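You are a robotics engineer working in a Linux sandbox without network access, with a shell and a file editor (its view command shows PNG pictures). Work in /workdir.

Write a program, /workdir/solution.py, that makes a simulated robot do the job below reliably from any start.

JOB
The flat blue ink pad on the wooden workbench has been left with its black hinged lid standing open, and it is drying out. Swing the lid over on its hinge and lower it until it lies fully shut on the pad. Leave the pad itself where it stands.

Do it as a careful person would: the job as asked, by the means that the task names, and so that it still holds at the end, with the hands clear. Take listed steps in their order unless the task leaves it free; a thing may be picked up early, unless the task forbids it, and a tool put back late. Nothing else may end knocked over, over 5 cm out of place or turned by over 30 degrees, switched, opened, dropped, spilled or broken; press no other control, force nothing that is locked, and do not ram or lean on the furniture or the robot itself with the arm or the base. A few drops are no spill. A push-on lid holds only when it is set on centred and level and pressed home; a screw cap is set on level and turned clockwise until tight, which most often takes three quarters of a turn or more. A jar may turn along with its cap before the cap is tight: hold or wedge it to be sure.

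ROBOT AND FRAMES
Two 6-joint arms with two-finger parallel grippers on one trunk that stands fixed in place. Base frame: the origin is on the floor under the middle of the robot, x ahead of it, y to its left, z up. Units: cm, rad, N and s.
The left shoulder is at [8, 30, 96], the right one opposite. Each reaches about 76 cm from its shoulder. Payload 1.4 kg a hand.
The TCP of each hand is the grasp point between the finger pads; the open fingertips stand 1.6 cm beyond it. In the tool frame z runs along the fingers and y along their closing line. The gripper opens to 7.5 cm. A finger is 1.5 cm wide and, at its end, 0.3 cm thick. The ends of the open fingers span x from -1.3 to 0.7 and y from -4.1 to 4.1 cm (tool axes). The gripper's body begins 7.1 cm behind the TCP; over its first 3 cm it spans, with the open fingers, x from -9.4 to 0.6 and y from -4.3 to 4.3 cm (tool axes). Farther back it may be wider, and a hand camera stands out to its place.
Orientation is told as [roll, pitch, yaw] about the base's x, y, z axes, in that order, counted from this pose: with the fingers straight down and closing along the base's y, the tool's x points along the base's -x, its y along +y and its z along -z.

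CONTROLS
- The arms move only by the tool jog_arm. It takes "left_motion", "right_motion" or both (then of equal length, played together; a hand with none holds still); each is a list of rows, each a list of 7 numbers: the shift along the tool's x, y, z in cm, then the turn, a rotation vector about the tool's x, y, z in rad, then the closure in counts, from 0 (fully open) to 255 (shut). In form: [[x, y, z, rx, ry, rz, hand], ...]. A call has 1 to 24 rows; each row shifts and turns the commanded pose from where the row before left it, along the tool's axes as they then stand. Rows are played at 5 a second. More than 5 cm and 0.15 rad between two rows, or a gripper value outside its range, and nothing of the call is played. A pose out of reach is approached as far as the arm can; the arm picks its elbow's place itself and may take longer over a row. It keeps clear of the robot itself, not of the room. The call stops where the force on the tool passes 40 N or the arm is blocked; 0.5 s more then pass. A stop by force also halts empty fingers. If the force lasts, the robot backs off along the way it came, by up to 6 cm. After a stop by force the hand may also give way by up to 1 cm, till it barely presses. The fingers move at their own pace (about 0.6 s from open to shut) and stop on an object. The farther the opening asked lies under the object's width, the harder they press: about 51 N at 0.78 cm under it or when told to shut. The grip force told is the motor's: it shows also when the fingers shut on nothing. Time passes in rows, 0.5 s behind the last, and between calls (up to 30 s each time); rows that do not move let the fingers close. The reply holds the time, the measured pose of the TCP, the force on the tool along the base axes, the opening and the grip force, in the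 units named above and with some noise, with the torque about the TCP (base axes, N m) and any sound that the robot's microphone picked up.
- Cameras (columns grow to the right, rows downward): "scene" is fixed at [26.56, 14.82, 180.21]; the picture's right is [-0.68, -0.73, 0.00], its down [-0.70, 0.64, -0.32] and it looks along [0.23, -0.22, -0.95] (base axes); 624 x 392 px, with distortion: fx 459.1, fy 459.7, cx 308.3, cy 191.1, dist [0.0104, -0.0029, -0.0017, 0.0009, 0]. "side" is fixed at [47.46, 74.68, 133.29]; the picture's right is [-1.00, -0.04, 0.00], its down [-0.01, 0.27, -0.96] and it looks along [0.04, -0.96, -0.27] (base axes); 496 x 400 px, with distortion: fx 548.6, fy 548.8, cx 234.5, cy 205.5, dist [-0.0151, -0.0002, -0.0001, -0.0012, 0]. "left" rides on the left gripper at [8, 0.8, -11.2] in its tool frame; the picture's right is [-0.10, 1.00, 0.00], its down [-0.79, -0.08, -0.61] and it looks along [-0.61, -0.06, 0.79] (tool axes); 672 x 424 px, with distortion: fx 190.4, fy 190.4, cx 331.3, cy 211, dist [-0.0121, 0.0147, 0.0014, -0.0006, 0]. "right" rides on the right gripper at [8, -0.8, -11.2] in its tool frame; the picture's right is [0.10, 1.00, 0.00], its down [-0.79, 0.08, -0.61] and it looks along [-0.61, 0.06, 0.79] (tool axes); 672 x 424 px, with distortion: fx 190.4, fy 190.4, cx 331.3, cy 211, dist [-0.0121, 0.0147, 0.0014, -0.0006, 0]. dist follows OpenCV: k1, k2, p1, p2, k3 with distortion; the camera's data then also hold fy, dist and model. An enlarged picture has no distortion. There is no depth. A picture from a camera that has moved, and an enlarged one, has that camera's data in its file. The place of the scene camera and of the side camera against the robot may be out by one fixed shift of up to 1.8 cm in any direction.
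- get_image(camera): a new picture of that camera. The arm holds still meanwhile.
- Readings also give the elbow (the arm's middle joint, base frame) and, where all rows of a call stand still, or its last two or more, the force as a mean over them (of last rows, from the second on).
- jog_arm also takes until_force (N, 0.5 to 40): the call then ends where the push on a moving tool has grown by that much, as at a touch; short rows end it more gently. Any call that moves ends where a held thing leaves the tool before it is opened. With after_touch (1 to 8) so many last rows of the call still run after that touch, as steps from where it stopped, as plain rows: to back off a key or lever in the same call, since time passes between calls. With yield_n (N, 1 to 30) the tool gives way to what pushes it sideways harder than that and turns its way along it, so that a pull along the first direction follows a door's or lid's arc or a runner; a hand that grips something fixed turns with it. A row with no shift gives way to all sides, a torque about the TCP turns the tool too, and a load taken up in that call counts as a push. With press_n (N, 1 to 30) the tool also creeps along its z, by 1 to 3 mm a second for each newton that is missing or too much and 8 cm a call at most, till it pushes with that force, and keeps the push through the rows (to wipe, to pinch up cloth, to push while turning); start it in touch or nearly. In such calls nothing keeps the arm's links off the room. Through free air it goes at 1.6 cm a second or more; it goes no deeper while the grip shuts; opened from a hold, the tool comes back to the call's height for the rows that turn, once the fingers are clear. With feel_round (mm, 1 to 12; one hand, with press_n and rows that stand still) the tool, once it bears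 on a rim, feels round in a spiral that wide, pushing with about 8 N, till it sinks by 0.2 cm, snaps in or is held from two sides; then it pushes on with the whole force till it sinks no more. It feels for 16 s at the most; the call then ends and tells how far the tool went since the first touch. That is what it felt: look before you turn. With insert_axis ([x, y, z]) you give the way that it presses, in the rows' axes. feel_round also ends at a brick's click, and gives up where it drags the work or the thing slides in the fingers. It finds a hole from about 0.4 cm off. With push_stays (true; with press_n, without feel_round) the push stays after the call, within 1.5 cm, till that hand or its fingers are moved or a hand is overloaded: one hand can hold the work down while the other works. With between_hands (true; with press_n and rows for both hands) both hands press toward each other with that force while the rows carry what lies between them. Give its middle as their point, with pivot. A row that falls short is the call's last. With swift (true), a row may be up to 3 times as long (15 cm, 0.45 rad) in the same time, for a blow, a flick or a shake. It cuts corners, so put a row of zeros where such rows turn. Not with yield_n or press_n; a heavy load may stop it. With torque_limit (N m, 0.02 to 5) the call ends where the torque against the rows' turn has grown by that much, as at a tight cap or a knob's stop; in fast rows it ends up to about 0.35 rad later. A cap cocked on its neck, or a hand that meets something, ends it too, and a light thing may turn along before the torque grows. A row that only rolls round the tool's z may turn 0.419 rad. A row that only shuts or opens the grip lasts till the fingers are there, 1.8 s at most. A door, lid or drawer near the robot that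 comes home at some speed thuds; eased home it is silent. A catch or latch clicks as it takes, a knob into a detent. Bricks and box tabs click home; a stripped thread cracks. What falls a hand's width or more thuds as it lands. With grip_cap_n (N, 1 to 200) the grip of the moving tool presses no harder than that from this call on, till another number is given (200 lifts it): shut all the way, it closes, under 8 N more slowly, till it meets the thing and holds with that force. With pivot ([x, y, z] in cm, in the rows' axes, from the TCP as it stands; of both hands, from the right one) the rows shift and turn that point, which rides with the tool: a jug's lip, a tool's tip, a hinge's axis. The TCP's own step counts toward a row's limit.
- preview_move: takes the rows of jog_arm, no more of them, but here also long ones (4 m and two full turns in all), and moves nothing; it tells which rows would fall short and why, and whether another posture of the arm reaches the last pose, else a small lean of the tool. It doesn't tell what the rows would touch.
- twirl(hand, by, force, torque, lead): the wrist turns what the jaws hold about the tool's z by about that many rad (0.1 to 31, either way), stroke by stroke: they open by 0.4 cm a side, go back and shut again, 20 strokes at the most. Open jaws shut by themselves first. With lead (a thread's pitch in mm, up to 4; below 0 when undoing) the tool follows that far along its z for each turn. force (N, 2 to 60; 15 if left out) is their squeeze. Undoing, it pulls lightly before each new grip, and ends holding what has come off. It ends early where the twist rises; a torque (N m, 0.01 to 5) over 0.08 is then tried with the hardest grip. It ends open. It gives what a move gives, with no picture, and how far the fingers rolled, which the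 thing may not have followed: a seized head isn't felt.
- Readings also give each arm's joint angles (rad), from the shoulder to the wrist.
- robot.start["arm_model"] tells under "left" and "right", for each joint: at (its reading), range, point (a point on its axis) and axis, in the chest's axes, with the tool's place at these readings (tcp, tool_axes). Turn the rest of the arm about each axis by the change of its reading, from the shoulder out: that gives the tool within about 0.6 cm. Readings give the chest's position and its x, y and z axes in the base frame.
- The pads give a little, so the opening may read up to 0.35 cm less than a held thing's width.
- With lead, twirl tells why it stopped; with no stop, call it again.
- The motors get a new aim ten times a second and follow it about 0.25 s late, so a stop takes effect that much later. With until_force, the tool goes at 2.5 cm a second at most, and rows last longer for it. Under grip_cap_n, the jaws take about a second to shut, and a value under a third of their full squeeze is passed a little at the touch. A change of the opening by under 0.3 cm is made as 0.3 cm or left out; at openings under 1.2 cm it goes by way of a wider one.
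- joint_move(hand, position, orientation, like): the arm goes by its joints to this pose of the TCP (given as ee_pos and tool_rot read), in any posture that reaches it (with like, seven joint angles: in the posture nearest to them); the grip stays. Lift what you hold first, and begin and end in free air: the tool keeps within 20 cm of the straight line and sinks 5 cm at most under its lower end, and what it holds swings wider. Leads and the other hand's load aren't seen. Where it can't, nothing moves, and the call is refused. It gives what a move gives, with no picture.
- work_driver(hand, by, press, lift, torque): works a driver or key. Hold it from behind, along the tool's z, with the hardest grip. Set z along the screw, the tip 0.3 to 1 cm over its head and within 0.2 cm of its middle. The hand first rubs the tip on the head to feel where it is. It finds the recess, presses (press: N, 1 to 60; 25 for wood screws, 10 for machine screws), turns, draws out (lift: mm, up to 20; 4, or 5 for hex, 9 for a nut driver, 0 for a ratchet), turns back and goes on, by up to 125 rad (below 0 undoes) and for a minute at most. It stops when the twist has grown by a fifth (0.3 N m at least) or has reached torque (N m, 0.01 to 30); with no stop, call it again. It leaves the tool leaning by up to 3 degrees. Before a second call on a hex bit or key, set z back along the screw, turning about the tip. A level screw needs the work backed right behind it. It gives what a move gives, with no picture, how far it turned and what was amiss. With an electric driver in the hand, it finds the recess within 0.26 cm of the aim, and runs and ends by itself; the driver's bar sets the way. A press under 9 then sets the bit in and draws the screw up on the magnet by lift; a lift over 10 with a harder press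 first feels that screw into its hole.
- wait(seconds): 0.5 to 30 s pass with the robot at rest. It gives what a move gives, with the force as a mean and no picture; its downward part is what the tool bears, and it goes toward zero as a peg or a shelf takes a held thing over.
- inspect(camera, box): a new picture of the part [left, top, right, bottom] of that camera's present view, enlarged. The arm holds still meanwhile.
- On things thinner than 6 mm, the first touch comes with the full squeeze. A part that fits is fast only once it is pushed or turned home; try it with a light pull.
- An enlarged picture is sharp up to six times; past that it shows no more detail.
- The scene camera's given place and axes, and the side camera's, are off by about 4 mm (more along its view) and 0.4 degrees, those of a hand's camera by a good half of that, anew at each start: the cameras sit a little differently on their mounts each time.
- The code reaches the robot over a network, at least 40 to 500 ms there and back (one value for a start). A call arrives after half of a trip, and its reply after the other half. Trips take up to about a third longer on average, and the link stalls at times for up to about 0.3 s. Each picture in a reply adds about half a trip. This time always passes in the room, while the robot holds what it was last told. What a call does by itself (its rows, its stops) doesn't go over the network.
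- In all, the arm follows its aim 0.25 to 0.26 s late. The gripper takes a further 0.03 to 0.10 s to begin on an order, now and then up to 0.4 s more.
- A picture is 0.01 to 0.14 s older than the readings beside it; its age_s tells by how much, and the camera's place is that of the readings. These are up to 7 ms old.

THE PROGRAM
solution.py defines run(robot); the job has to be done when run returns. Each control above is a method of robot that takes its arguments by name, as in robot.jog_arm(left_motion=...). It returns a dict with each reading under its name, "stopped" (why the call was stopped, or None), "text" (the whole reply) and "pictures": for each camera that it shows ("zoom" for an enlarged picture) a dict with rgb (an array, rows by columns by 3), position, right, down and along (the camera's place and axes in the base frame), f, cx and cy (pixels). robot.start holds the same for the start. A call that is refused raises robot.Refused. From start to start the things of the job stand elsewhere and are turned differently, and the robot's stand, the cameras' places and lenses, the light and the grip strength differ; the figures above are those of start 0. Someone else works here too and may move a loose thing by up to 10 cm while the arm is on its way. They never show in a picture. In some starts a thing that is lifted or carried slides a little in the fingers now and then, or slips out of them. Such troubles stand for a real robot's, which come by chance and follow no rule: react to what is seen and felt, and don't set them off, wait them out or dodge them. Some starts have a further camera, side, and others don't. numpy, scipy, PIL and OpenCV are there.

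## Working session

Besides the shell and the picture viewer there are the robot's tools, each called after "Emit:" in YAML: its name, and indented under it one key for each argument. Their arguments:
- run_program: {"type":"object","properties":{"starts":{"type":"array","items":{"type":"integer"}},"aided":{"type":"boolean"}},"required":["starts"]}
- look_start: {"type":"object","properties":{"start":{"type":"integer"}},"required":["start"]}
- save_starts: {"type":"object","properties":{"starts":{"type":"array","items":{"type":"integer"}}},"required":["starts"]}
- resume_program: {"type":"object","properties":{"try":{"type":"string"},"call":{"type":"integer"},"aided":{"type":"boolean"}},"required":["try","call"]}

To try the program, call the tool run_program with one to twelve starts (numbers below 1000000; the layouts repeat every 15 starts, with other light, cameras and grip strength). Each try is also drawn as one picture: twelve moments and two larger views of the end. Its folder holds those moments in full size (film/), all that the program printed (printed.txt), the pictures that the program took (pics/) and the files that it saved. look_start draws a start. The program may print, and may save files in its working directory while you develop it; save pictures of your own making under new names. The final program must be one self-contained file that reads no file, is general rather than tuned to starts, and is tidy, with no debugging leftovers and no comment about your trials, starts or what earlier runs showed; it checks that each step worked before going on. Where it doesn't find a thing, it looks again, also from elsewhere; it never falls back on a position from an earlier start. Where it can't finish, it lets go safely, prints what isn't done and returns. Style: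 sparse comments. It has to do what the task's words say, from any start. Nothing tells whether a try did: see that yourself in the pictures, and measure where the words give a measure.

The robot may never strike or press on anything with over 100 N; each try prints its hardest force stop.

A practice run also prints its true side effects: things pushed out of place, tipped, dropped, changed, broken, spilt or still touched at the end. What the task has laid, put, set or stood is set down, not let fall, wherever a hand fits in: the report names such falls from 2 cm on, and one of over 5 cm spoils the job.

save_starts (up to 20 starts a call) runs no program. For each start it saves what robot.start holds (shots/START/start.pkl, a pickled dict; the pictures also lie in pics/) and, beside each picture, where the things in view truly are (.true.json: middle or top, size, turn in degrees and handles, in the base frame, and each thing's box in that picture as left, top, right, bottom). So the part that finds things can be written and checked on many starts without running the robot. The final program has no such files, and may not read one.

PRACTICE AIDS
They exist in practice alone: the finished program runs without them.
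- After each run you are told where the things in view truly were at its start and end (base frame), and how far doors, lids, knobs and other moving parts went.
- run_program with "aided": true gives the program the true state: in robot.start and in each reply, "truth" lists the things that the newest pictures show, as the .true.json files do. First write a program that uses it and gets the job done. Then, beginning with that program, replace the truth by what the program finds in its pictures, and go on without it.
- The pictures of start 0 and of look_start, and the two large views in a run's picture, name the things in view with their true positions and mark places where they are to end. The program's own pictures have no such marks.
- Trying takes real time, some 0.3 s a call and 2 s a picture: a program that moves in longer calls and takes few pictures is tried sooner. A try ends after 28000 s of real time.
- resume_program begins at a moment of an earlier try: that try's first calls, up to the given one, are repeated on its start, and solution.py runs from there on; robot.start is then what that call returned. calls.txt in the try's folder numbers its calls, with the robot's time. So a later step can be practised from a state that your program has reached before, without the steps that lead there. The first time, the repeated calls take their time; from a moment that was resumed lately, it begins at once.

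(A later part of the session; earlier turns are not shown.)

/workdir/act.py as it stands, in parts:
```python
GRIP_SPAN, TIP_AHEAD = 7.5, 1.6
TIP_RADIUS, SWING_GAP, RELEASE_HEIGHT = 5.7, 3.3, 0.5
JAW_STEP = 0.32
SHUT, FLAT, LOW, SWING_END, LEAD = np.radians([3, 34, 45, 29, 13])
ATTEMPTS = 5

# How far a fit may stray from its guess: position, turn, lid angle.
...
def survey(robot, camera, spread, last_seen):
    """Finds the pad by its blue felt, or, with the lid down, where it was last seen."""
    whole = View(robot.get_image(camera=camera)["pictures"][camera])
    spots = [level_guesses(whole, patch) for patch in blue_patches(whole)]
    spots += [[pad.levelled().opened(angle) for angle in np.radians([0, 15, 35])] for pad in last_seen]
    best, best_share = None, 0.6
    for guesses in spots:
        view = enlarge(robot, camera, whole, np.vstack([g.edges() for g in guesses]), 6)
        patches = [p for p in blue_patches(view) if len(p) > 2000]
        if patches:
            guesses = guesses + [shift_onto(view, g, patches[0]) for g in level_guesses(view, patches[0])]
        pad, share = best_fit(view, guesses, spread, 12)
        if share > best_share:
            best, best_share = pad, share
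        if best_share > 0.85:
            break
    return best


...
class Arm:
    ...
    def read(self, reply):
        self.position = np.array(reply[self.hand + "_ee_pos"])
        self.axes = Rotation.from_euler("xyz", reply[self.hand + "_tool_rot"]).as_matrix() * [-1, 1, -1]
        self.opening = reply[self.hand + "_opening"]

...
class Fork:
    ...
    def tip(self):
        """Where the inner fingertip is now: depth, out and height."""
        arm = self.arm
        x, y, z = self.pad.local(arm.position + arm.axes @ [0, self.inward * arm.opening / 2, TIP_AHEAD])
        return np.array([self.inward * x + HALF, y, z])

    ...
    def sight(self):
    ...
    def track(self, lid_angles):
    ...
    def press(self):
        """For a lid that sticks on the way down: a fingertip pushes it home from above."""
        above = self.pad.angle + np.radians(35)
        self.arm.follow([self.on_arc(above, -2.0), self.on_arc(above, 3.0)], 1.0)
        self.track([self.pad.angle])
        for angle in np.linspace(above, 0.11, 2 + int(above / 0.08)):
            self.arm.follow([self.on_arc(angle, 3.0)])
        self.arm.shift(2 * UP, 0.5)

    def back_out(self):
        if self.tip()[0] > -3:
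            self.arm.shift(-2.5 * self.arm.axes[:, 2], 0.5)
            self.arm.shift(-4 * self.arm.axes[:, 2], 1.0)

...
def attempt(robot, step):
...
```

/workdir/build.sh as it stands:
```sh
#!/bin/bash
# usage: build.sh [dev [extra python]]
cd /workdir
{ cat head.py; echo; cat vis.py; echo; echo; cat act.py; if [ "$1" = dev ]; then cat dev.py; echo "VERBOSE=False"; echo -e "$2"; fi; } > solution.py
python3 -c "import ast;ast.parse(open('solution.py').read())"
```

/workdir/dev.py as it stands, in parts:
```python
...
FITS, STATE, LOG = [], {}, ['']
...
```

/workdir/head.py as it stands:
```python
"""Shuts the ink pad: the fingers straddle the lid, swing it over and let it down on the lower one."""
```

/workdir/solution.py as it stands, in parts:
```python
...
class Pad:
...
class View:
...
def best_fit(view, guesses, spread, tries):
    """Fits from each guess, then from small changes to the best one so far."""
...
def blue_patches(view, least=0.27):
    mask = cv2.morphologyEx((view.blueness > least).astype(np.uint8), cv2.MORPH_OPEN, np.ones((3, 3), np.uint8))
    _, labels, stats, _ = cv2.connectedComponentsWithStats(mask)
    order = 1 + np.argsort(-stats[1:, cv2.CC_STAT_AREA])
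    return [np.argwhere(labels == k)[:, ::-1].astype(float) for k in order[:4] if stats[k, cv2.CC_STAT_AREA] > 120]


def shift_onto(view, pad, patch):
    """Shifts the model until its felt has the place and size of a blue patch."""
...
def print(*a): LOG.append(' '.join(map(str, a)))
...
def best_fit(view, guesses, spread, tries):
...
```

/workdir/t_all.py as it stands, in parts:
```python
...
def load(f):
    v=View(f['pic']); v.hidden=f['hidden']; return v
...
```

View /workdir/runs/017_start3/film.png

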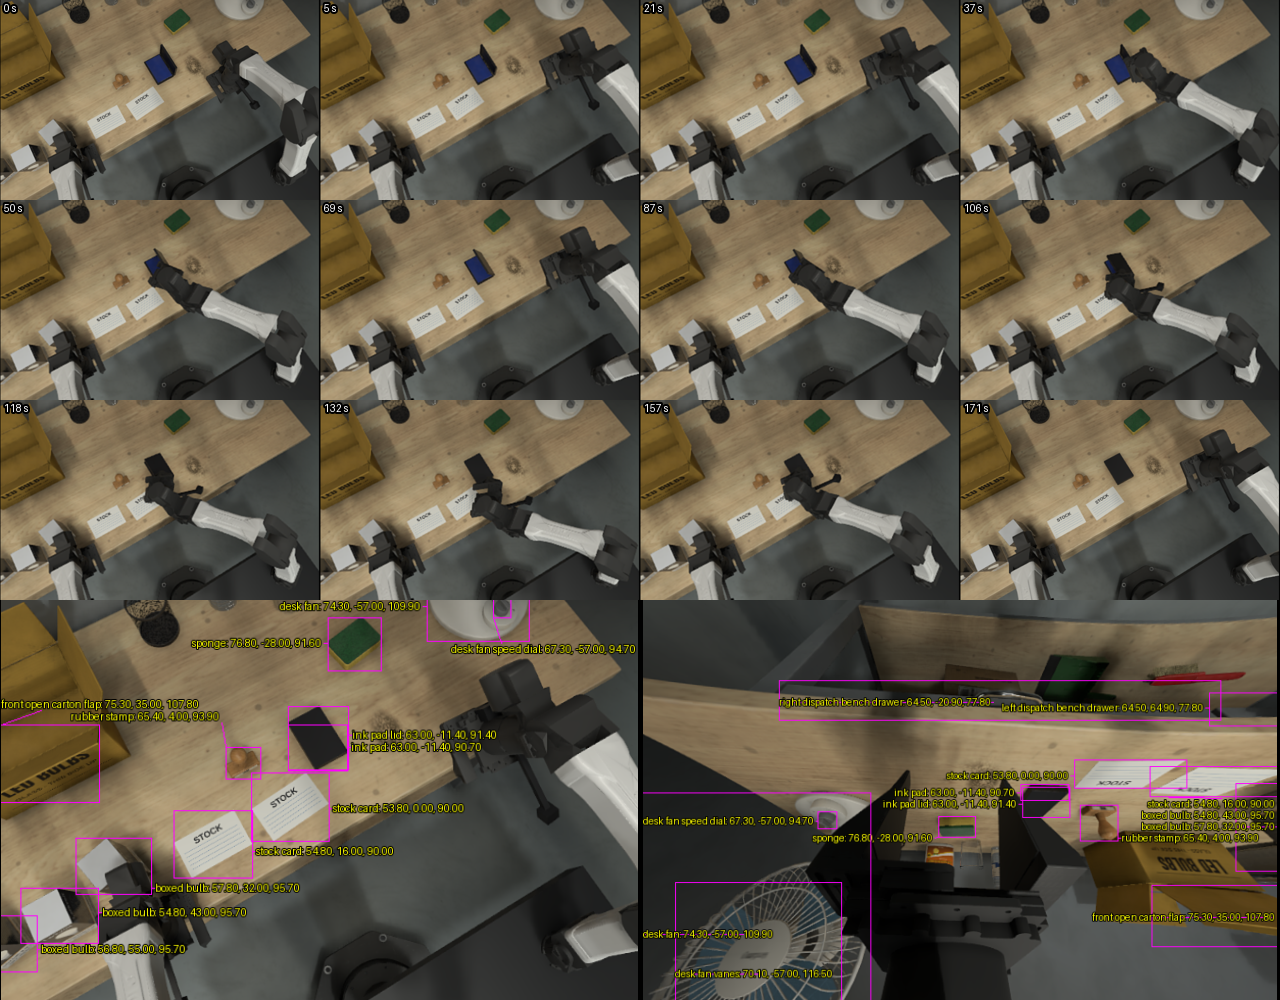

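```bash
cd /workdir && python3 - <<'EOF'
s=open('act.py').read()
def rep(a,b):
    global s
    assert s.count(a)==1,(a,s.count(a))
    s=s.replace(a,b)
rep("np.radians([0, 15, 35])] for pad in last_seen]","np.radians([0, 15, 35, 60])] for pad in last_seen]")
rep('''        for angle in np.linspace(above, 0.11, 2 + int(above / 0.08)):
''','''        for angle in [*np.linspace(above, 0.11, 2 + int(above / 0.08))] + 4 * [0.11]:
''')
rep('''GRIP_SPAN, TIP_AHEAD = 7.5, 1.6
TIP_RADIUS, SWING_GAP, RELEASE_HEIGHT = 5.7, 3.3, 0.5
JAW_STEP = 0.32
SHUT, FLAT, LOW, SWING_END, LEAD = np.radians([3, 34, 45, 29, 13])
ATTEMPTS = 5
''','''GRIP_SPAN, TIP_AHEAD, JAW_STEP = 7.5, 1.6, 0.32
SWING_GAP = 3.3
TIP_RADIUS = 5.7  # from the hinge to the inner fingertip
RELEASE_HEIGHT = 0.5  # of that fingertip over the base, as it leaves the lid
LEAD, SWING_END = np.radians([13, 29])  # its angle under the standing lid, and where its arc ends
SHUT, FLAT, LOW = np.radians([3, 34, 45])  # lid angles; under LOW there is no room to reach in
ATTEMPTS = 5
''')
open('act.py','w').write(s)
EOF
./build.sh && python3 - <<'EOF'
import pickle,numpy as np
import solution as S
st=pickle.load(open('shots/0/start.pkl','rb'))
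v=S.View(st['pictures']['scene'])
for o in ([500,0,90],[0,0,300],[26.5,14.8,180.2]):
    p=S.Pad(o,np.eye(3),1.6); print(S.best_fit(v,[p],S.LEVEL_SPREAD,2)[1], S.shift_onto(v,p,S.blue_patches(v)[0]).origin)
EOF
awk 'length>120' solution.py; python3 -m pyflakes solution.py 2>&1 | head; sed -n '/^GRIP_SPAN/,$p' solution.py
```

```text
0.0 [500.   0.  90.]
0.0 [  0.   0. 300.]
0.0 [ 26.5  14.8 180.2]
python3.13: No module named pyflakes
GRIP_SPAN, TIP_AHEAD, JAW_STEP = 7.5, 1.6, 0.32
SWING_GAP = 3.3
TIP_RADIUS = 5.7  # from the hinge to the inner fingertip
RELEASE_HEIGHT = 0.5  # of that fingertip over the base, as it leaves the lid
LEAD, SWING_END = np.radians([13, 29])  # its angle under the standing lid, and where its arc ends
SHUT, FLAT, LOW = np.radians([3, 34, 45])  # lid angles; under LOW there is no room to reach in
ATTEMPTS = 5

# How far a fit may stray from its guess: position, turn, lid angle.
LEVEL_SPREAD = np.array([3, 3, 3, 0.01, 0.01, 0.2, 0.5])
HAND_SPREAD = np.array([3, 3, 3, 0.1, 0.1, 0.1, 0.15])
TRACK_SPREAD = np.array([0.4, 0.4, 0.4, 0.012, 0.012, 0.03, 0.3])


class Setback(Exception):
    """A step did not work out; the hand backs off and the job is looked at afresh."""


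def enlarge(robot, camera, whole, points, margin):
    pixels = whole.project(points)
    half = np.maximum(np.ptp(pixels, axis=0) / 2 + margin, whole.size / 12)
    half = np.minimum(max(half / whole.size), 0.5) * whole.size
    middle = np.clip((pixels.min(0) + pixels.max(0)) / 2, half, whole.size - half)
    box = [int(round(v)) for v in (*(middle - half), *(middle + half))]
    return View(robot.inspect(camera=camera, box=box)["pictures"]["zoom"])


def level_guesses(view, patch):
    """Pads lying level whose felt would look like this patch, with the hinge on either long side."""
    rays = view.rays(patch)
    flat = rays[:, :2] / np.maximum(-rays[:, 2:], 0.05)
    corners = cv2.boxPoints(cv2.minAreaRect((100 * flat).astype(np.float32))) / 100
    long_side = max(corners[1] - corners[0], corners[2] - corners[1], key=np.linalg.norm)
    drop = 2 * FELT[1, 0] / np.linalg.norm(long_side)
    middle = view.position + drop * np.r_[corners.mean(0), -1]
    guesses = []
    for flip in (0, np.pi):
        axes = turn(UP * (np.arctan2(long_side[1], long_side[0]) + flip))
        origin = middle - axes @ [0, WIDTH / 2, FELT[1, 2]]
        guesses += [Pad(origin, axes, angle) for angle in np.radians([65, 95, 125, 170])]
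    return guesses


def survey(robot, camera, spread, last_seen):
    """Finds the pad by its blue felt, or, with the lid down, where it was last seen."""
    whole = View(robot.get_image(camera=camera)["pictures"][camera])
    spots = [level_guesses(whole, patch) for patch in blue_patches(whole)]
    spots += [[pad.levelled().opened(angle) for angle in np.radians([0, 15, 35, 60])] for pad in last_seen]
    best, best_share = None, 0.6
    for guesses in spots:
        view = enlarge(robot, camera, whole, np.vstack([g.edges() for g in guesses]), 6)
        patches = [p for p in blue_patches(view) if len(p) > 2000]
        if patches:
            guesses = guesses + [shift_onto(view, g, patches[0]) for g in level_guesses(view, patches[0])]
        pad, share = best_fit(view, guesses, spread, 12)
        if share > best_share:
            best, best_share = pad, share
        if best_share > 0.85:
            break
    return best


def fingertip(view, expected):
    """The top of the dark finger that stands near this pixel."""
    reach = int(0.065 * view.f)
    left, top = np.maximum(expected.astype(int) - reach, 0)
    window = view.light[top:top + 5 * reach // 2, left:left + 2 * reach]
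    dark = window < 0.55 * np.percentile(window, 3) + 0.45 * np.percentile(window, 75)
    labels, count = ndimage.label(ndimage.binary_opening(dark, iterations=2))
    if not count:
        return np.zeros(2)
    rows, columns = np.nonzero(labels == 1 + np.bincount(labels.ravel())[1:].argmax())
    return np.array([left + columns[rows < rows[0] + 6].mean(), top + rows[0]])


class Arm:
    JOINTS = [0, 1, 3, 4, 5, 6]
    FINGER = np.array([[0.9, -0.2, 1.8], [0.9, 0.6, 1.8], [-0.9, -0.2, 1.8], [-0.9, 0.6, 1.8],
                       [0.9, -0.2, -7], [0.9, 3.4, -7], [-9, -0.2, -7], [-9, 3.4, -7]])

    def __init__(self, robot, hand):
        self.robot, self.hand = robot, hand
        self.model = {k: np.array(v) for k, v in robot.start["arm_model"][hand].items()}
        self.chest_axes = np.array(robot.start["chest axes"]).T
        self.chest = np.array(robot.start["chest position"])
        self.shoulder = self.chest + self.chest_axes @ self.model["point"][0]
        self.read(robot.start)
        self.home = self.position, self.axes
        self.gap = GRIP_SPAN
        self.camera = View(robot.start["pictures"][hand])
        self.mount = (self.camera.position - self.position) @ self.axes, self.camera.axes @ self.axes
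        self.camera_shift = np.zeros(3)

    def read(self, reply):
        self.position = np.array(reply[self.hand + "_ee_pos"])
        self.axes = Rotation.from_euler("xyz", reply[self.hand + "_tool_rot"]).as_matrix() * [-1, 1, -1]
        self.opening = reply[self.hand + "_opening"]

    def reaches(self, poses):
        m = self.model
        low, high = m["range"][self.JOINTS].T + [[0.1], [-0.1]]
        low[2] = 0.45

        def misses(joints, position, axes):
            p, r = m["tcp"], m["tool_axes"].T
            for k, q in zip(self.JOINTS[::-1], joints[::-1]):
                step = turn(m["axis"][k] * (q - m["at"][k]))
                p, r = m["point"][k] + step @ (p - m["point"][k]), step @ r
            return np.r_[self.chest + self.chest_axes @ p - position, 20 * turn_between(self.chest_axes @ r, axes)]

        first = np.clip(m["at"][self.JOINTS], low, high)
        return all(least_squares(misses, first, bounds=(low, high), args=pose[:2], max_nfev=40).cost < 1e-3
                   for pose in poses)

    def follow(self, poses, step=3.0):
        """Moves through (position, axes, gap); counting from the readings makes up for the joints' lag."""
        rows, position, axes = [], self.position, self.axes
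        for goal, goal_axes, gap in poses:
            spin = axes.T @ turn_between(axes, goal_axes)
            n = int(np.ceil(max(np.linalg.norm(goal - position) / step, np.linalg.norm(spin) / 0.1, 1)))
            for k in range(1, n + 1):
                closure = 255 * (1 - (self.gap + (gap - self.gap) * k / n) / GRIP_SPAN)
                rows.append([*((goal - position) @ axes / n).tolist(), *(spin / n).tolist(), int(round(closure))])
                axes = axes @ turn(spin / n)
            position, self.gap = goal, gap
        for k in range(0, len(rows), 24):
            reply = self.robot.jog_arm(**{self.hand + "_motion": rows[k:k + 24]})
            self.read(reply)
            if reply["stopped"]:
                raise Setback("the arm stopped: %s" % reply["stopped"])
        if np.linalg.norm(self.position - position) > 3:
            raise Setback("the arm fell short of its pose")

    def shift(self, vector, step=3.0):
        self.follow([(self.position + vector, self.axes, self.gap)], step)

    def stand_by(self):
        """Lifts the open hand above the bench's things and holds it back, out of the cameras' way."""
        position, axes = self.home
        lift = np.clip(position[2] + 16 - self.position[2], 0, 8)
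        self.follow([(self.position + lift * UP, self.axes, self.gap),
                     (position + [2, 0, 16], turn([0, -0.45, 0]) @ axes, GRIP_SPAN)])

    def look(self, points, margin):
        """An enlarged picture of these points from the hand, with the fingers masked out."""
        self.read(self.robot.wait(seconds=0.5))
        self.camera.position = self.position + self.axes @ self.mount[0]
        self.camera.axes = self.mount[1] @ self.axes.T
        view = enlarge(self.robot, self.hand, self.camera, points, margin)
        view.position += self.axes @ self.camera_shift
        for side in (-1, 1):
            corners = self.position + ((self.FINGER + [0, self.opening / 2, 0]) * [1, side, 1]) @ self.axes.T
            cv2.fillConvexPoly(view.hidden, cv2.convexHull(view.project(corners).astype(np.int32)), 1)
        return view

    def calibrate(self):
        """Corrects the hand camera's place by where it sees the two fingertips."""
        for gap in (GRIP_SPAN, 5.5, 4.0):
            if gap != self.gap:
                self.follow([(self.position + UP, turn([0, -0.1, 0]) @ self.axes, gap)])
            tips = np.array([[0.7, side * (self.opening / 2 + 0.165), TIP_AHEAD] for side in (-1, 1)])
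            view = self.look(self.position + tips @ self.axes.T, 28)

            def pixels(shift):
                return view.project(self.position + (tips - shift) @ self.axes.T)

            seen = [fingertip(view, expected) for expected in pixels(0)]
            found = least_squares(lambda shift: (pixels(shift) - seen).ravel(), np.zeros(3))
            if np.abs(found.fun).max() < 2.5 and np.linalg.norm(found.x) < 1.5:
                self.camera_shift += found.x
                return
        print("The fingertips are not made out; going by the hand camera's given place.")


class Fork:
    """The open fingers at the lid's near side edge, placed by the tip of the inner one."""

    def __init__(self, arm, pad, tilt, skew):
        self.arm, self.pad, self.tilt = arm, pad, tilt
        self.inward = np.sign(pad.axes[:, 0] @ (pad.origin - arm.shoulder))
        self.heading = turn(UP * skew) @ [self.inward, 0, 0]

    def pose(self, depth, out, height, roll):
        """The tip lies depth past the side edge, out from the hinge and height above it."""
        along = self.heading * np.sin(self.tilt) - UP * np.cos(self.tilt)
        above = self.heading * np.cos(self.tilt) + UP * np.sin(self.tilt)
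        x = -(self.inward * np.cross(UP, self.heading) * np.cos(roll) + above * np.sin(roll))
        y = np.cross(along, x)
        tip = np.array([self.inward * (depth - HALF), out, height])
        centre = tip - TIP_AHEAD * along - self.inward * y * SWING_GAP / 2
        return self.pad.world(centre), self.pad.axes @ np.column_stack([x, y, along]), SWING_GAP

    def arc_point(self, angle, depth=None):
        """The depth shrinks on the way down: a finger that advances under the lid would shove the pad."""
        if depth is None:
            depth = np.interp(angle, [SWING_END, 1.2], [1.6, 2.0])
        return np.array([depth, TIP_RADIUS * np.cos(angle), TIP_RADIUS * np.sin(angle)])

    def on_arc(self, angle, depth=None):
        roll = min(angle + np.interp(angle, [SWING_END, 0.9], [-0.06, 0.14]), np.radians(100))
        return self.pose(*self.arc_point(angle, depth), roll)

    def lookout(self):
        return self.pose(-6, 3, 10, np.radians(80))

    def key_poses(self):
        return [self.lookout(), self.on_arc(self.pad.angle - LEAD if self.pad.angle > LOW else 0.1, 2.0),
                self.on_arc(0.8), self.on_arc(0.3), self.on_arc(SWING_END, -3)]

    def tip(self):
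        """Where the inner fingertip is now: depth, out and height."""
        arm = self.arm
        x, y, z = self.pad.local(arm.position + arm.axes @ [0, self.inward * arm.opening / 2, TIP_AHEAD])
        return np.array([self.inward * x + HALF, y, z])

    def resting_angle(self):
        """The lid's angle if it lies on the inner finger."""
        depth, out, height = self.tip()
        slant = np.arctan2(height, out)
        return slant + depth / np.tan(self.tilt) * np.cos(slant) / np.hypot(out, height)

    def sight(self):
        self.arm.follow([self.lookout()])
        view = self.arm.look(self.pad.edges(), 55)
        grid = np.mgrid[-2:3, -2:3].reshape(2, -1).T @ (1.3 * view.axes[:2])
        guesses = [Pad(self.pad.origin + shift, self.pad.axes, self.pad.angle) for shift in grid]
        shifted = [shift_onto(view, self.pad, patch) for patch in blue_patches(view, 0.14)]
        guesses += [g for g in shifted if np.linalg.norm(g.origin - self.pad.origin) < 7]
        pad, share = best_fit(view, guesses, HAND_SPREAD, 16)
        if share < 0.7:
            raise Setback("the hand camera does not find the pad where it was")
        strayed, self.pad = np.linalg.norm(pad.origin - self.pad.origin), pad
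        if strayed > 3.5 and not self.arm.reaches(self.key_poses()):
            raise Setback("the pad has moved and needs another approach")

    def track(self, lid_angles):
        guesses = [self.pad.opened(angle) for angle in lid_angles]
        for margin, slack in ((18, 1), (35, 2)):
            view = self.arm.look(np.vstack([g.edges() for g in guesses]), margin)
            pad, share = best_fit(view, guesses, slack * TRACK_SPREAD, 20)
            if share > 0.55 and np.linalg.norm(pad.origin - self.pad.origin) < 2:
                # A flat lid's edges crowd the base's, so such a picture tells only the lid's angle.
                self.pad = pad if pad.angle > FLAT else self.pad.opened(pad.angle)
                return
        raise Setback("the pad is not where it was")

    def check_lid(self):
        lowest = self.resting_angle()
        self.track(lowest + np.radians([-5, 2, 9, 16, 23]))
        if not np.radians(-10) < self.pad.angle - lowest < np.radians(30):
            raise Setback("the lid does not follow the fingers")

    def straddle(self):
        for depth, tolerance in ((-3.0, 1.5), (-1.2, 0.6), (None, 0.6)):
            for _ in range(4):
                self.arm.follow([self.on_arc(self.pad.angle - LEAD, depth)], 1.0)
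                self.track([self.pad.angle])
                if np.linalg.norm(self.tip() - self.arc_point(self.pad.angle - LEAD, depth)) < tolerance:
                    break
            else:
                raise Setback("the fingers do not line up with the lid")

    def swing(self):
        start = self.pad.angle - LEAD
        angles = np.linspace(start, SWING_END, 2 + int((start - SWING_END) / np.radians(20)))
        for a, b in zip(angles, angles[1:]):
            self.arm.follow([self.on_arc(angle) for angle in np.linspace(a, b, 9)[1:]])
            self.check_lid()

    def lower(self):
        """Lets the lid down by opening the jaws, which is smoother than moving the arm.

        The arm only steers, so that the inner fingertip passes just above the base's edge.
        """
        arm, clearance, nudges, checked = self.arm, RELEASE_HEIGHT, 16, False
        for _ in range(70):
            depth, _, height = self.tip()
            along, opens = arm.axes[:, 2], self.inward * arm.axes[:, 1]
            back, _, down = -opens @ self.pad.axes * [self.inward, 1, 1]
            too_low = clearance - (height - depth * down / back)
            jaw_travel = (GRIP_SPAN - arm.gap) / 2
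            if depth < -0.35 or 2 * jaw_travel < JAW_STEP:
                return
            if depth < 0.8 and not checked:
                self.check_lid()
                checked = True
            elif too_low > 0.12:
                arm.shift(-min(0.4 * too_low, 0.2) * along)
            elif too_low < -0.2 and nudges:
                arm.shift(-0.12 * UP - 0.04 * along)
                nudges -= 1
            elif depth - back * jaw_travel > -0.25 and height > 1.5 and nudges:
                arm.shift(0.2 * opens)
                nudges -= 1
            else:
                arm.follow([(arm.position, arm.axes, arm.gap + JAW_STEP)])
                if height < 1.5 and height - self.tip()[2] < 0.03:
                    clearance += 0.2  # the finger has come to rest on the pad
        raise Setback("the finger does not come out from under the lid")

    def press(self):
        """For a lid that sticks on the way down: a fingertip pushes it home from above."""
        above = self.pad.angle + np.radians(35)
        self.arm.follow([self.on_arc(above, -2.0), self.on_arc(above, 3.0)], 1.0)
        self.track([self.pad.angle])
        for angle in [*np.linspace(above, 0.11, 2 + int(above / 0.08))] + 4 * [0.11]:
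            self.arm.follow([self.on_arc(angle, 3.0)])
        self.arm.shift(2 * UP, 0.5)

    def back_out(self):
        if self.tip()[0] > -3:
            self.arm.shift(-2.5 * self.arm.axes[:, 2], 0.5)
            self.arm.shift(-4 * self.arm.axes[:, 2], 1.0)

    def shut_lid(self):
        self.arm.stand_by()
        self.arm.calibrate()
        self.sight()
        if self.pad.angle > LOW:
            self.straddle()
            self.swing()
            self.lower()
        elif self.pad.angle > SHUT:
            self.press()
        self.back_out()
        self.track(np.radians([0, 4, 10, 20, 35]))
        if self.pad.angle > SHUT:
            raise Setback("the lid has not come all the way down")


def plan(arms, pad):
    """Picks the arm and the tool's lean with which every step is in reach."""
    arms = sorted(arms, key=lambda arm: np.linalg.norm(pad.origin - arm.shoulder))
    for tilt in np.radians([55, 62, 68]):
        for skew in np.radians([0, 15, -15, 28, -28]):
            for arm in arms:
                fork = Fork(arm, pad, tilt, skew)
                if arm.reaches(fork.key_poses()):
                    return fork
    return None


def attempt(robot, step):
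    try:
        step()
    except (Setback, robot.Refused) as why:
        print("Setback: %s." % why)
        return False
    return True


def find_pad(robot, arms, last_seen):
    """Looks with the fixed cameras, then raises one hand after the other and looks from there as well."""
    fixed = [(camera, LEVEL_SPREAD) for camera in ("scene", "side") if camera in robot.start["pictures"]]
    for arm in [None] + arms:
        if arm:
            attempt(robot, arm.stand_by)
        for camera, spread in fixed + ([(arm.hand, HAND_SPREAD)] if arm else []):
            pad = survey(robot, camera, spread, last_seen)
            if pad:
                return pad
    return None


def run(robot):
    arms = [Arm(robot, hand) for hand in ("right", "left")]
    last_seen = []
    for _ in range(ATTEMPTS):
        pad = find_pad(robot, arms, last_seen)
        if pad is None:
            print("Not done: the ink pad is not to be found, so its lid may still be open.")
            return
        if pad.angle < SHUT:
            break
        fork = plan(arms, pad)
        if fork is None:
            print("Not done: the lid is out of reach and stays open.")
            return
        shut = attempt(robot, fork.shut_lid)
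        attempt(robot, fork.back_out)
        attempt(robot, fork.arm.stand_by)
        if shut:
            break
        last_seen = [pad, fork.pad]
    else:
        print("Not done: the lid has not been seen to lie shut.")
        return
    print("Done: the lid lies shut on the pad.")
```

```bash
cd /workdir && sed -i 's/self.arm.shift(2 \* UP, 0.5)/self.arm.shift(3 * UP, 0.5)/' act.py && cat > x_press.py <<'EOF'
VERBOSE=True
_run0=_run
def _run(robot):
    _run0(robot)
    f=STATE['fork']; print('press on shut lid', STATE.get('pad'))
    def step():
        f.sight(); f.press(); print('pressed', f.tip(), STATE.get('pad')); f.back_out(); print('out', f.tip()); f.track(np.radians([0,4,10]))
    attempt(robot,step); attempt(robot,f.back_out); attempt(robot,f.arm.stand_by); print('end',STATE.get('pad'))
EOF
./build.sh dev "$(cat x_press.py)"
```

```text
(no output)
```

Emit:
run_program:
  starts: [12,13,14]
  aided: true

```text
start 12: the program ran to its end; ended at 119 s after 84 calls; force stops 0; side effects: none; picture: runs/018_start12/film.png
truly, at the start (base frame, cm): ink pad lid middle [63.0, -10.7, 94.4], turned to 92.2 degrees (shut 0.0, open 180.0); stock card middle [54.8, 21.0, 90.0], turned -90.0 degrees; boxed bulb middle [57.8, 37.0, 95.7], turned -77.0 degrees; boxed bulb middle [54.8, 48.0, 95.7], turned -90.0 degrees; stock card middle [53.8, 5.0, 90.0], turned -85.0 degrees; right dispatch bench drawer middle [64.5, -15.9, 77.8], slid to 0.0 (shut 0.0, open 41.5); ink pad middle [63.0, -6.4, 90.7], turned -180.0 degrees; boxed bulb middle [56.8, 60.0, 95.7], turned -78.0 degrees; desk fan speed dial middle [67.3, -52.0, 94.7], turned to 0.0 degrees (shut 0.0, open 120.0); rubber stamp middle [73.8, 18.8, 93.9], turned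 -90.0 degrees; sponge middle [76.8, -23.0, 91.6]; front open carton flap middle [75.3, 40.0, 107.8], turned to 135.0 degrees (shut 0.0, open 150.0); desk fan middle [74.3, -52.0, 109.9], turned -90.0 degrees
truly, at the end (base frame, cm): ink pad lid middle [62.4, -6.3, 91.4], turned to -0.0 degrees (shut 0.0, open 180.0); stock card middle [54.8, 21.0, 90.0], turned -90.0 degrees; boxed bulb middle [57.8, 37.0, 95.7], turned -77.0 degrees; boxed bulb middle [54.8, 48.0, 95.7], turned -90.0 degrees; stock card middle [53.8, 5.0, 90.0], turned -85.0 degrees; ink pad middle [62.4, -6.3, 90.7], turned -179.0 degrees; boxed bulb middle [56.8, 60.0, 95.7], turned -78.0 degrees; desk fan speed dial middle [67.3, -52.0, 94.7], turned to 0.0 degrees (shut 0.0, open 120.0); rubber stamp middle [73.8, 18.8, 93.9], turned -90.0 degrees; desk fan vanes middle [70.1, -52.0, 116.5], turned to 0.0 degrees (shut 0.0, open 180.0); right dispatch bench drawer middle [64.5, -15.9, 77.8], slid to 0.0 (shut 0.0, open 41.5); sponge middle [76.8, -23.0, 91.6]; desk fan middle [74.3, -52.0, 109.9], turned -90.0 degrees; front open carton flap middle [75.3, 40.0, 107.8], turned to 135.0 degrees (shut 0.0, open 150.0)
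truly, parts that move: ink pad lid turns from 0 (shut) to 180 (open) degrees: 92.2 at the start, -0 to 92.2 on the way, -0 at the end; right dispatch bench drawer slides from 0 (shut) to 415 (open) mm: 0 at the start, 0 to 0 on the way, 0 at the end; desk fan speed dial turns from 0 (shut) to 120 (open) degrees: 0 at the start, 0 to 0 on the way, 0 at the end; front open carton flap turns from 0 (shut) to 150 (open) degrees: 135 at the start, 135 to 135 on the way, 135 at the end; desk fan vanes turns from 0 (shut) to 180 (open) degrees: 0 at the start, 0 to 0 on the way, 0 at the end; right open carton flap turns from 0 (shut) to 150 (open) degrees: 118 at the start, 118 to 118 on the way, 118 at the end
end ([62.4, -6.3, 90.7], -179.0)

start 13: the program ran to its end; ended at 146 s after 84 calls; force stops 0; side effects: none; picture: runs/018_start13/film.png
truly, at the start (base frame, cm): ink pad lid middle [63.0, -10.7, 94.4], turned to 92.2 degrees (shut 0.0, open 180.0); stock card middle [54.8, 21.0, 90.0], turned -90.0 degrees; boxed bulb middle [57.8, 37.0, 95.7], turned -77.0 degrees; boxed bulb middle [54.8, 48.0, 95.7], turned -90.0 degrees; stock card middle [53.8, 5.0, 90.0], turned -85.0 degrees; right dispatch bench drawer middle [64.5, -15.9, 77.8], slid to 0.0 (shut 0.0, open 41.5); ink pad middle [63.0, -6.4, 90.7], turned -180.0 degrees; rubber stamp middle [73.8, 27.1, 93.9], turned -90.0 degrees; boxed bulb middle [56.8, 60.0, 95.7], turned -78.0 degrees; desk fan speed dial middle [67.3, -52.0, 94.7], turned to 0.0 degrees (shut 0.0, open 120.0); sponge middle [76.8, -23.0, 91.6]; front open carton flap middle [75.3, 40.0, 107.8], turned to 135.0 degrees (shut 0.0, open 150.0); desk fan middle [74.3, -52.0, 109.9], turned -90.0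 degrees
truly, at the end (base frame, cm): ink pad lid middle [63.0, -6.4, 91.4], turned to -0.0 degrees (shut 0.0, open 180.0); stock card middle [54.8, 21.0, 90.0], turned -90.0 degrees; boxed bulb middle [57.8, 37.0, 95.7], turned -77.0 degrees; boxed bulb middle [54.8, 48.0, 95.7], turned -90.0 degrees; stock card middle [53.8, 5.0, 90.0], turned -85.0 degrees; rubber stamp middle [73.8, 27.1, 93.9], turned -90.0 degrees; boxed bulb middle [56.8, 60.0, 95.7], turned -78.0 degrees; ink pad middle [63.0, -6.4, 90.7], turned -180.0 degrees; desk fan speed dial middle [67.3, -52.0, 94.7], turned to 0.0 degrees (shut 0.0, open 120.0); desk fan vanes middle [70.1, -52.0, 116.5], turned to 0.0 degrees (shut 0.0, open 180.0); right dispatch bench drawer middle [64.5, -15.9, 77.8], slid to 0.0 (shut 0.0, open 41.5); sponge middle [76.8, -23.0, 91.6]; desk fan middle [74.3, -52.0, 109.9], turned -90.0 degrees; front open carton flap middle [75.3, 40.0, 107.8], turned to 135.0 degrees (shut 0.0, open 150.0)
truly, parts that move: ink pad lid turns from 0 (shut) to 180 (open) degrees: 92.2 at the start, -0 to 92.2 on the way, -0 at the end; right dispatch bench drawer slides from 0 (shut) to 415 (open) mm: 0 at the start, 0 to 0 on the way, 0 at the end; desk fan speed dial turns from 0 (shut) to 120 (open) degrees: 0 at the start, 0 to 0 on the way, 0 at the end; front open carton flap turns from 0 (shut) to 150 (open) degrees: 135 at the start, 135 to 135 on the way, 135 at the end; desk fan vanes turns from 0 (shut) to 180 (open) degrees: 0 at the start, 0 to 0 on the way, 0 at the end; right open carton flap turns from 0 (shut) to 150 (open) degrees: 118 at the start, 118 to 118 on the way, 118 at the end
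end ([63.0, -6.4, 90.7], -180.0)

start 14: the program ran to its end; ended at 137 s after 87 calls; force stops 0; side effects: none; picture: runs/018_start14/film.png
truly, at the start (base frame, cm): ink pad lid middle [63.0, -10.7, 94.4], turned to 92.2 degrees (shut 0.0, open 180.0); stock card middle [54.8, 21.0, 90.0], turned -90.0 degrees; boxed bulb middle [57.8, 37.0, 95.7], turned -77.0 degrees; boxed bulb middle [54.8, 48.0, 95.7], turned -90.0 degrees; stock card middle [53.8, 5.0, 90.0], turned -85.0 degrees; right dispatch bench drawer middle [64.5, -15.9, 77.8], slid to 0.0 (shut 0.0, open 41.5); ink pad middle [63.0, -6.4, 90.7], turned -180.0 degrees; rubber stamp middle [73.8, 27.1, 93.9], turned -90.0 degrees; boxed bulb middle [56.8, 60.0, 95.7], turned -78.0 degrees; desk fan speed dial middle [67.3, -52.0, 94.7], turned to 0.0 degrees (shut 0.0, open 120.0); sponge middle [76.8, -23.0, 91.6]; front open carton flap middle [75.3, 40.0, 107.8], turned to 135.0 degrees (shut 0.0, open 150.0); desk fan middle [74.3, -52.0, 109.9], turned -90.0 degrees
truly, at the end (base frame, cm): ink pad lid middle [63.0, -6.4, 91.4], turned to -0.0 degrees (shut 0.0, open 180.0); stock card middle [54.8, 21.0, 90.0], turned -90.0 degrees; boxed bulb middle [57.8, 37.0, 95.7], turned -77.0 degrees; boxed bulb middle [54.8, 48.0, 95.7], turned -90.0 degrees; stock card middle [53.8, 5.0, 90.0], turned -85.0 degrees; rubber stamp middle [73.8, 27.1, 93.9], turned -90.0 degrees; boxed bulb middle [56.8, 60.0, 95.7], turned -78.0 degrees; ink pad middle [63.0, -6.4, 90.7], turned 180.0 degrees; desk fan speed dial middle [67.3, -52.0, 94.7], turned to 0.0 degrees (shut 0.0, open 120.0); desk fan vanes middle [70.1, -52.0, 116.5], turned to 0.0 degrees (shut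 0.0, open 180.0); right dispatch bench drawer middle [64.5, -15.9, 77.8], slid to 0.0 (shut 0.0, open 41.5); sponge middle [76.8, -23.0, 91.6]; desk fan middle [74.3, -52.0, 109.9], turned -90.0 degrees; front open carton flap middle [75.3, 40.0, 107.8], turned to 135.0 degrees (shut 0.0, open 150.0)
truly, parts that move: ink pad lid turns from 0 (shut) to 180 (open) degrees: 92.2 at the start, -0 to 92.2 on the way, -0 at the end; right dispatch bench drawer slides from 0 (shut) to 415 (open) mm: 0 at the start, 0 to 0 on the way, 0 at the end; desk fan speed dial turns from 0 (shut) to 120 (open) degrees: 0 at the start, 0 to 0 on the way, 0 at the end; front open carton flap turns from 0 (shut) to 150 (open) degrees: 135 at the start, 135 to 135 on the way, 135 at the end; right open carton flap turns from 0 (shut) to 150 (open) degrees: 118 at the start, 118 to 118 on the way, 118 at the end; desk fan vanes turns from 0 (shut) to 180 (open) degrees: 0 at the start, 0 to 0 on the way, 0 at the end
end ([63.0, -6.4, 90.7], 180.0)
```

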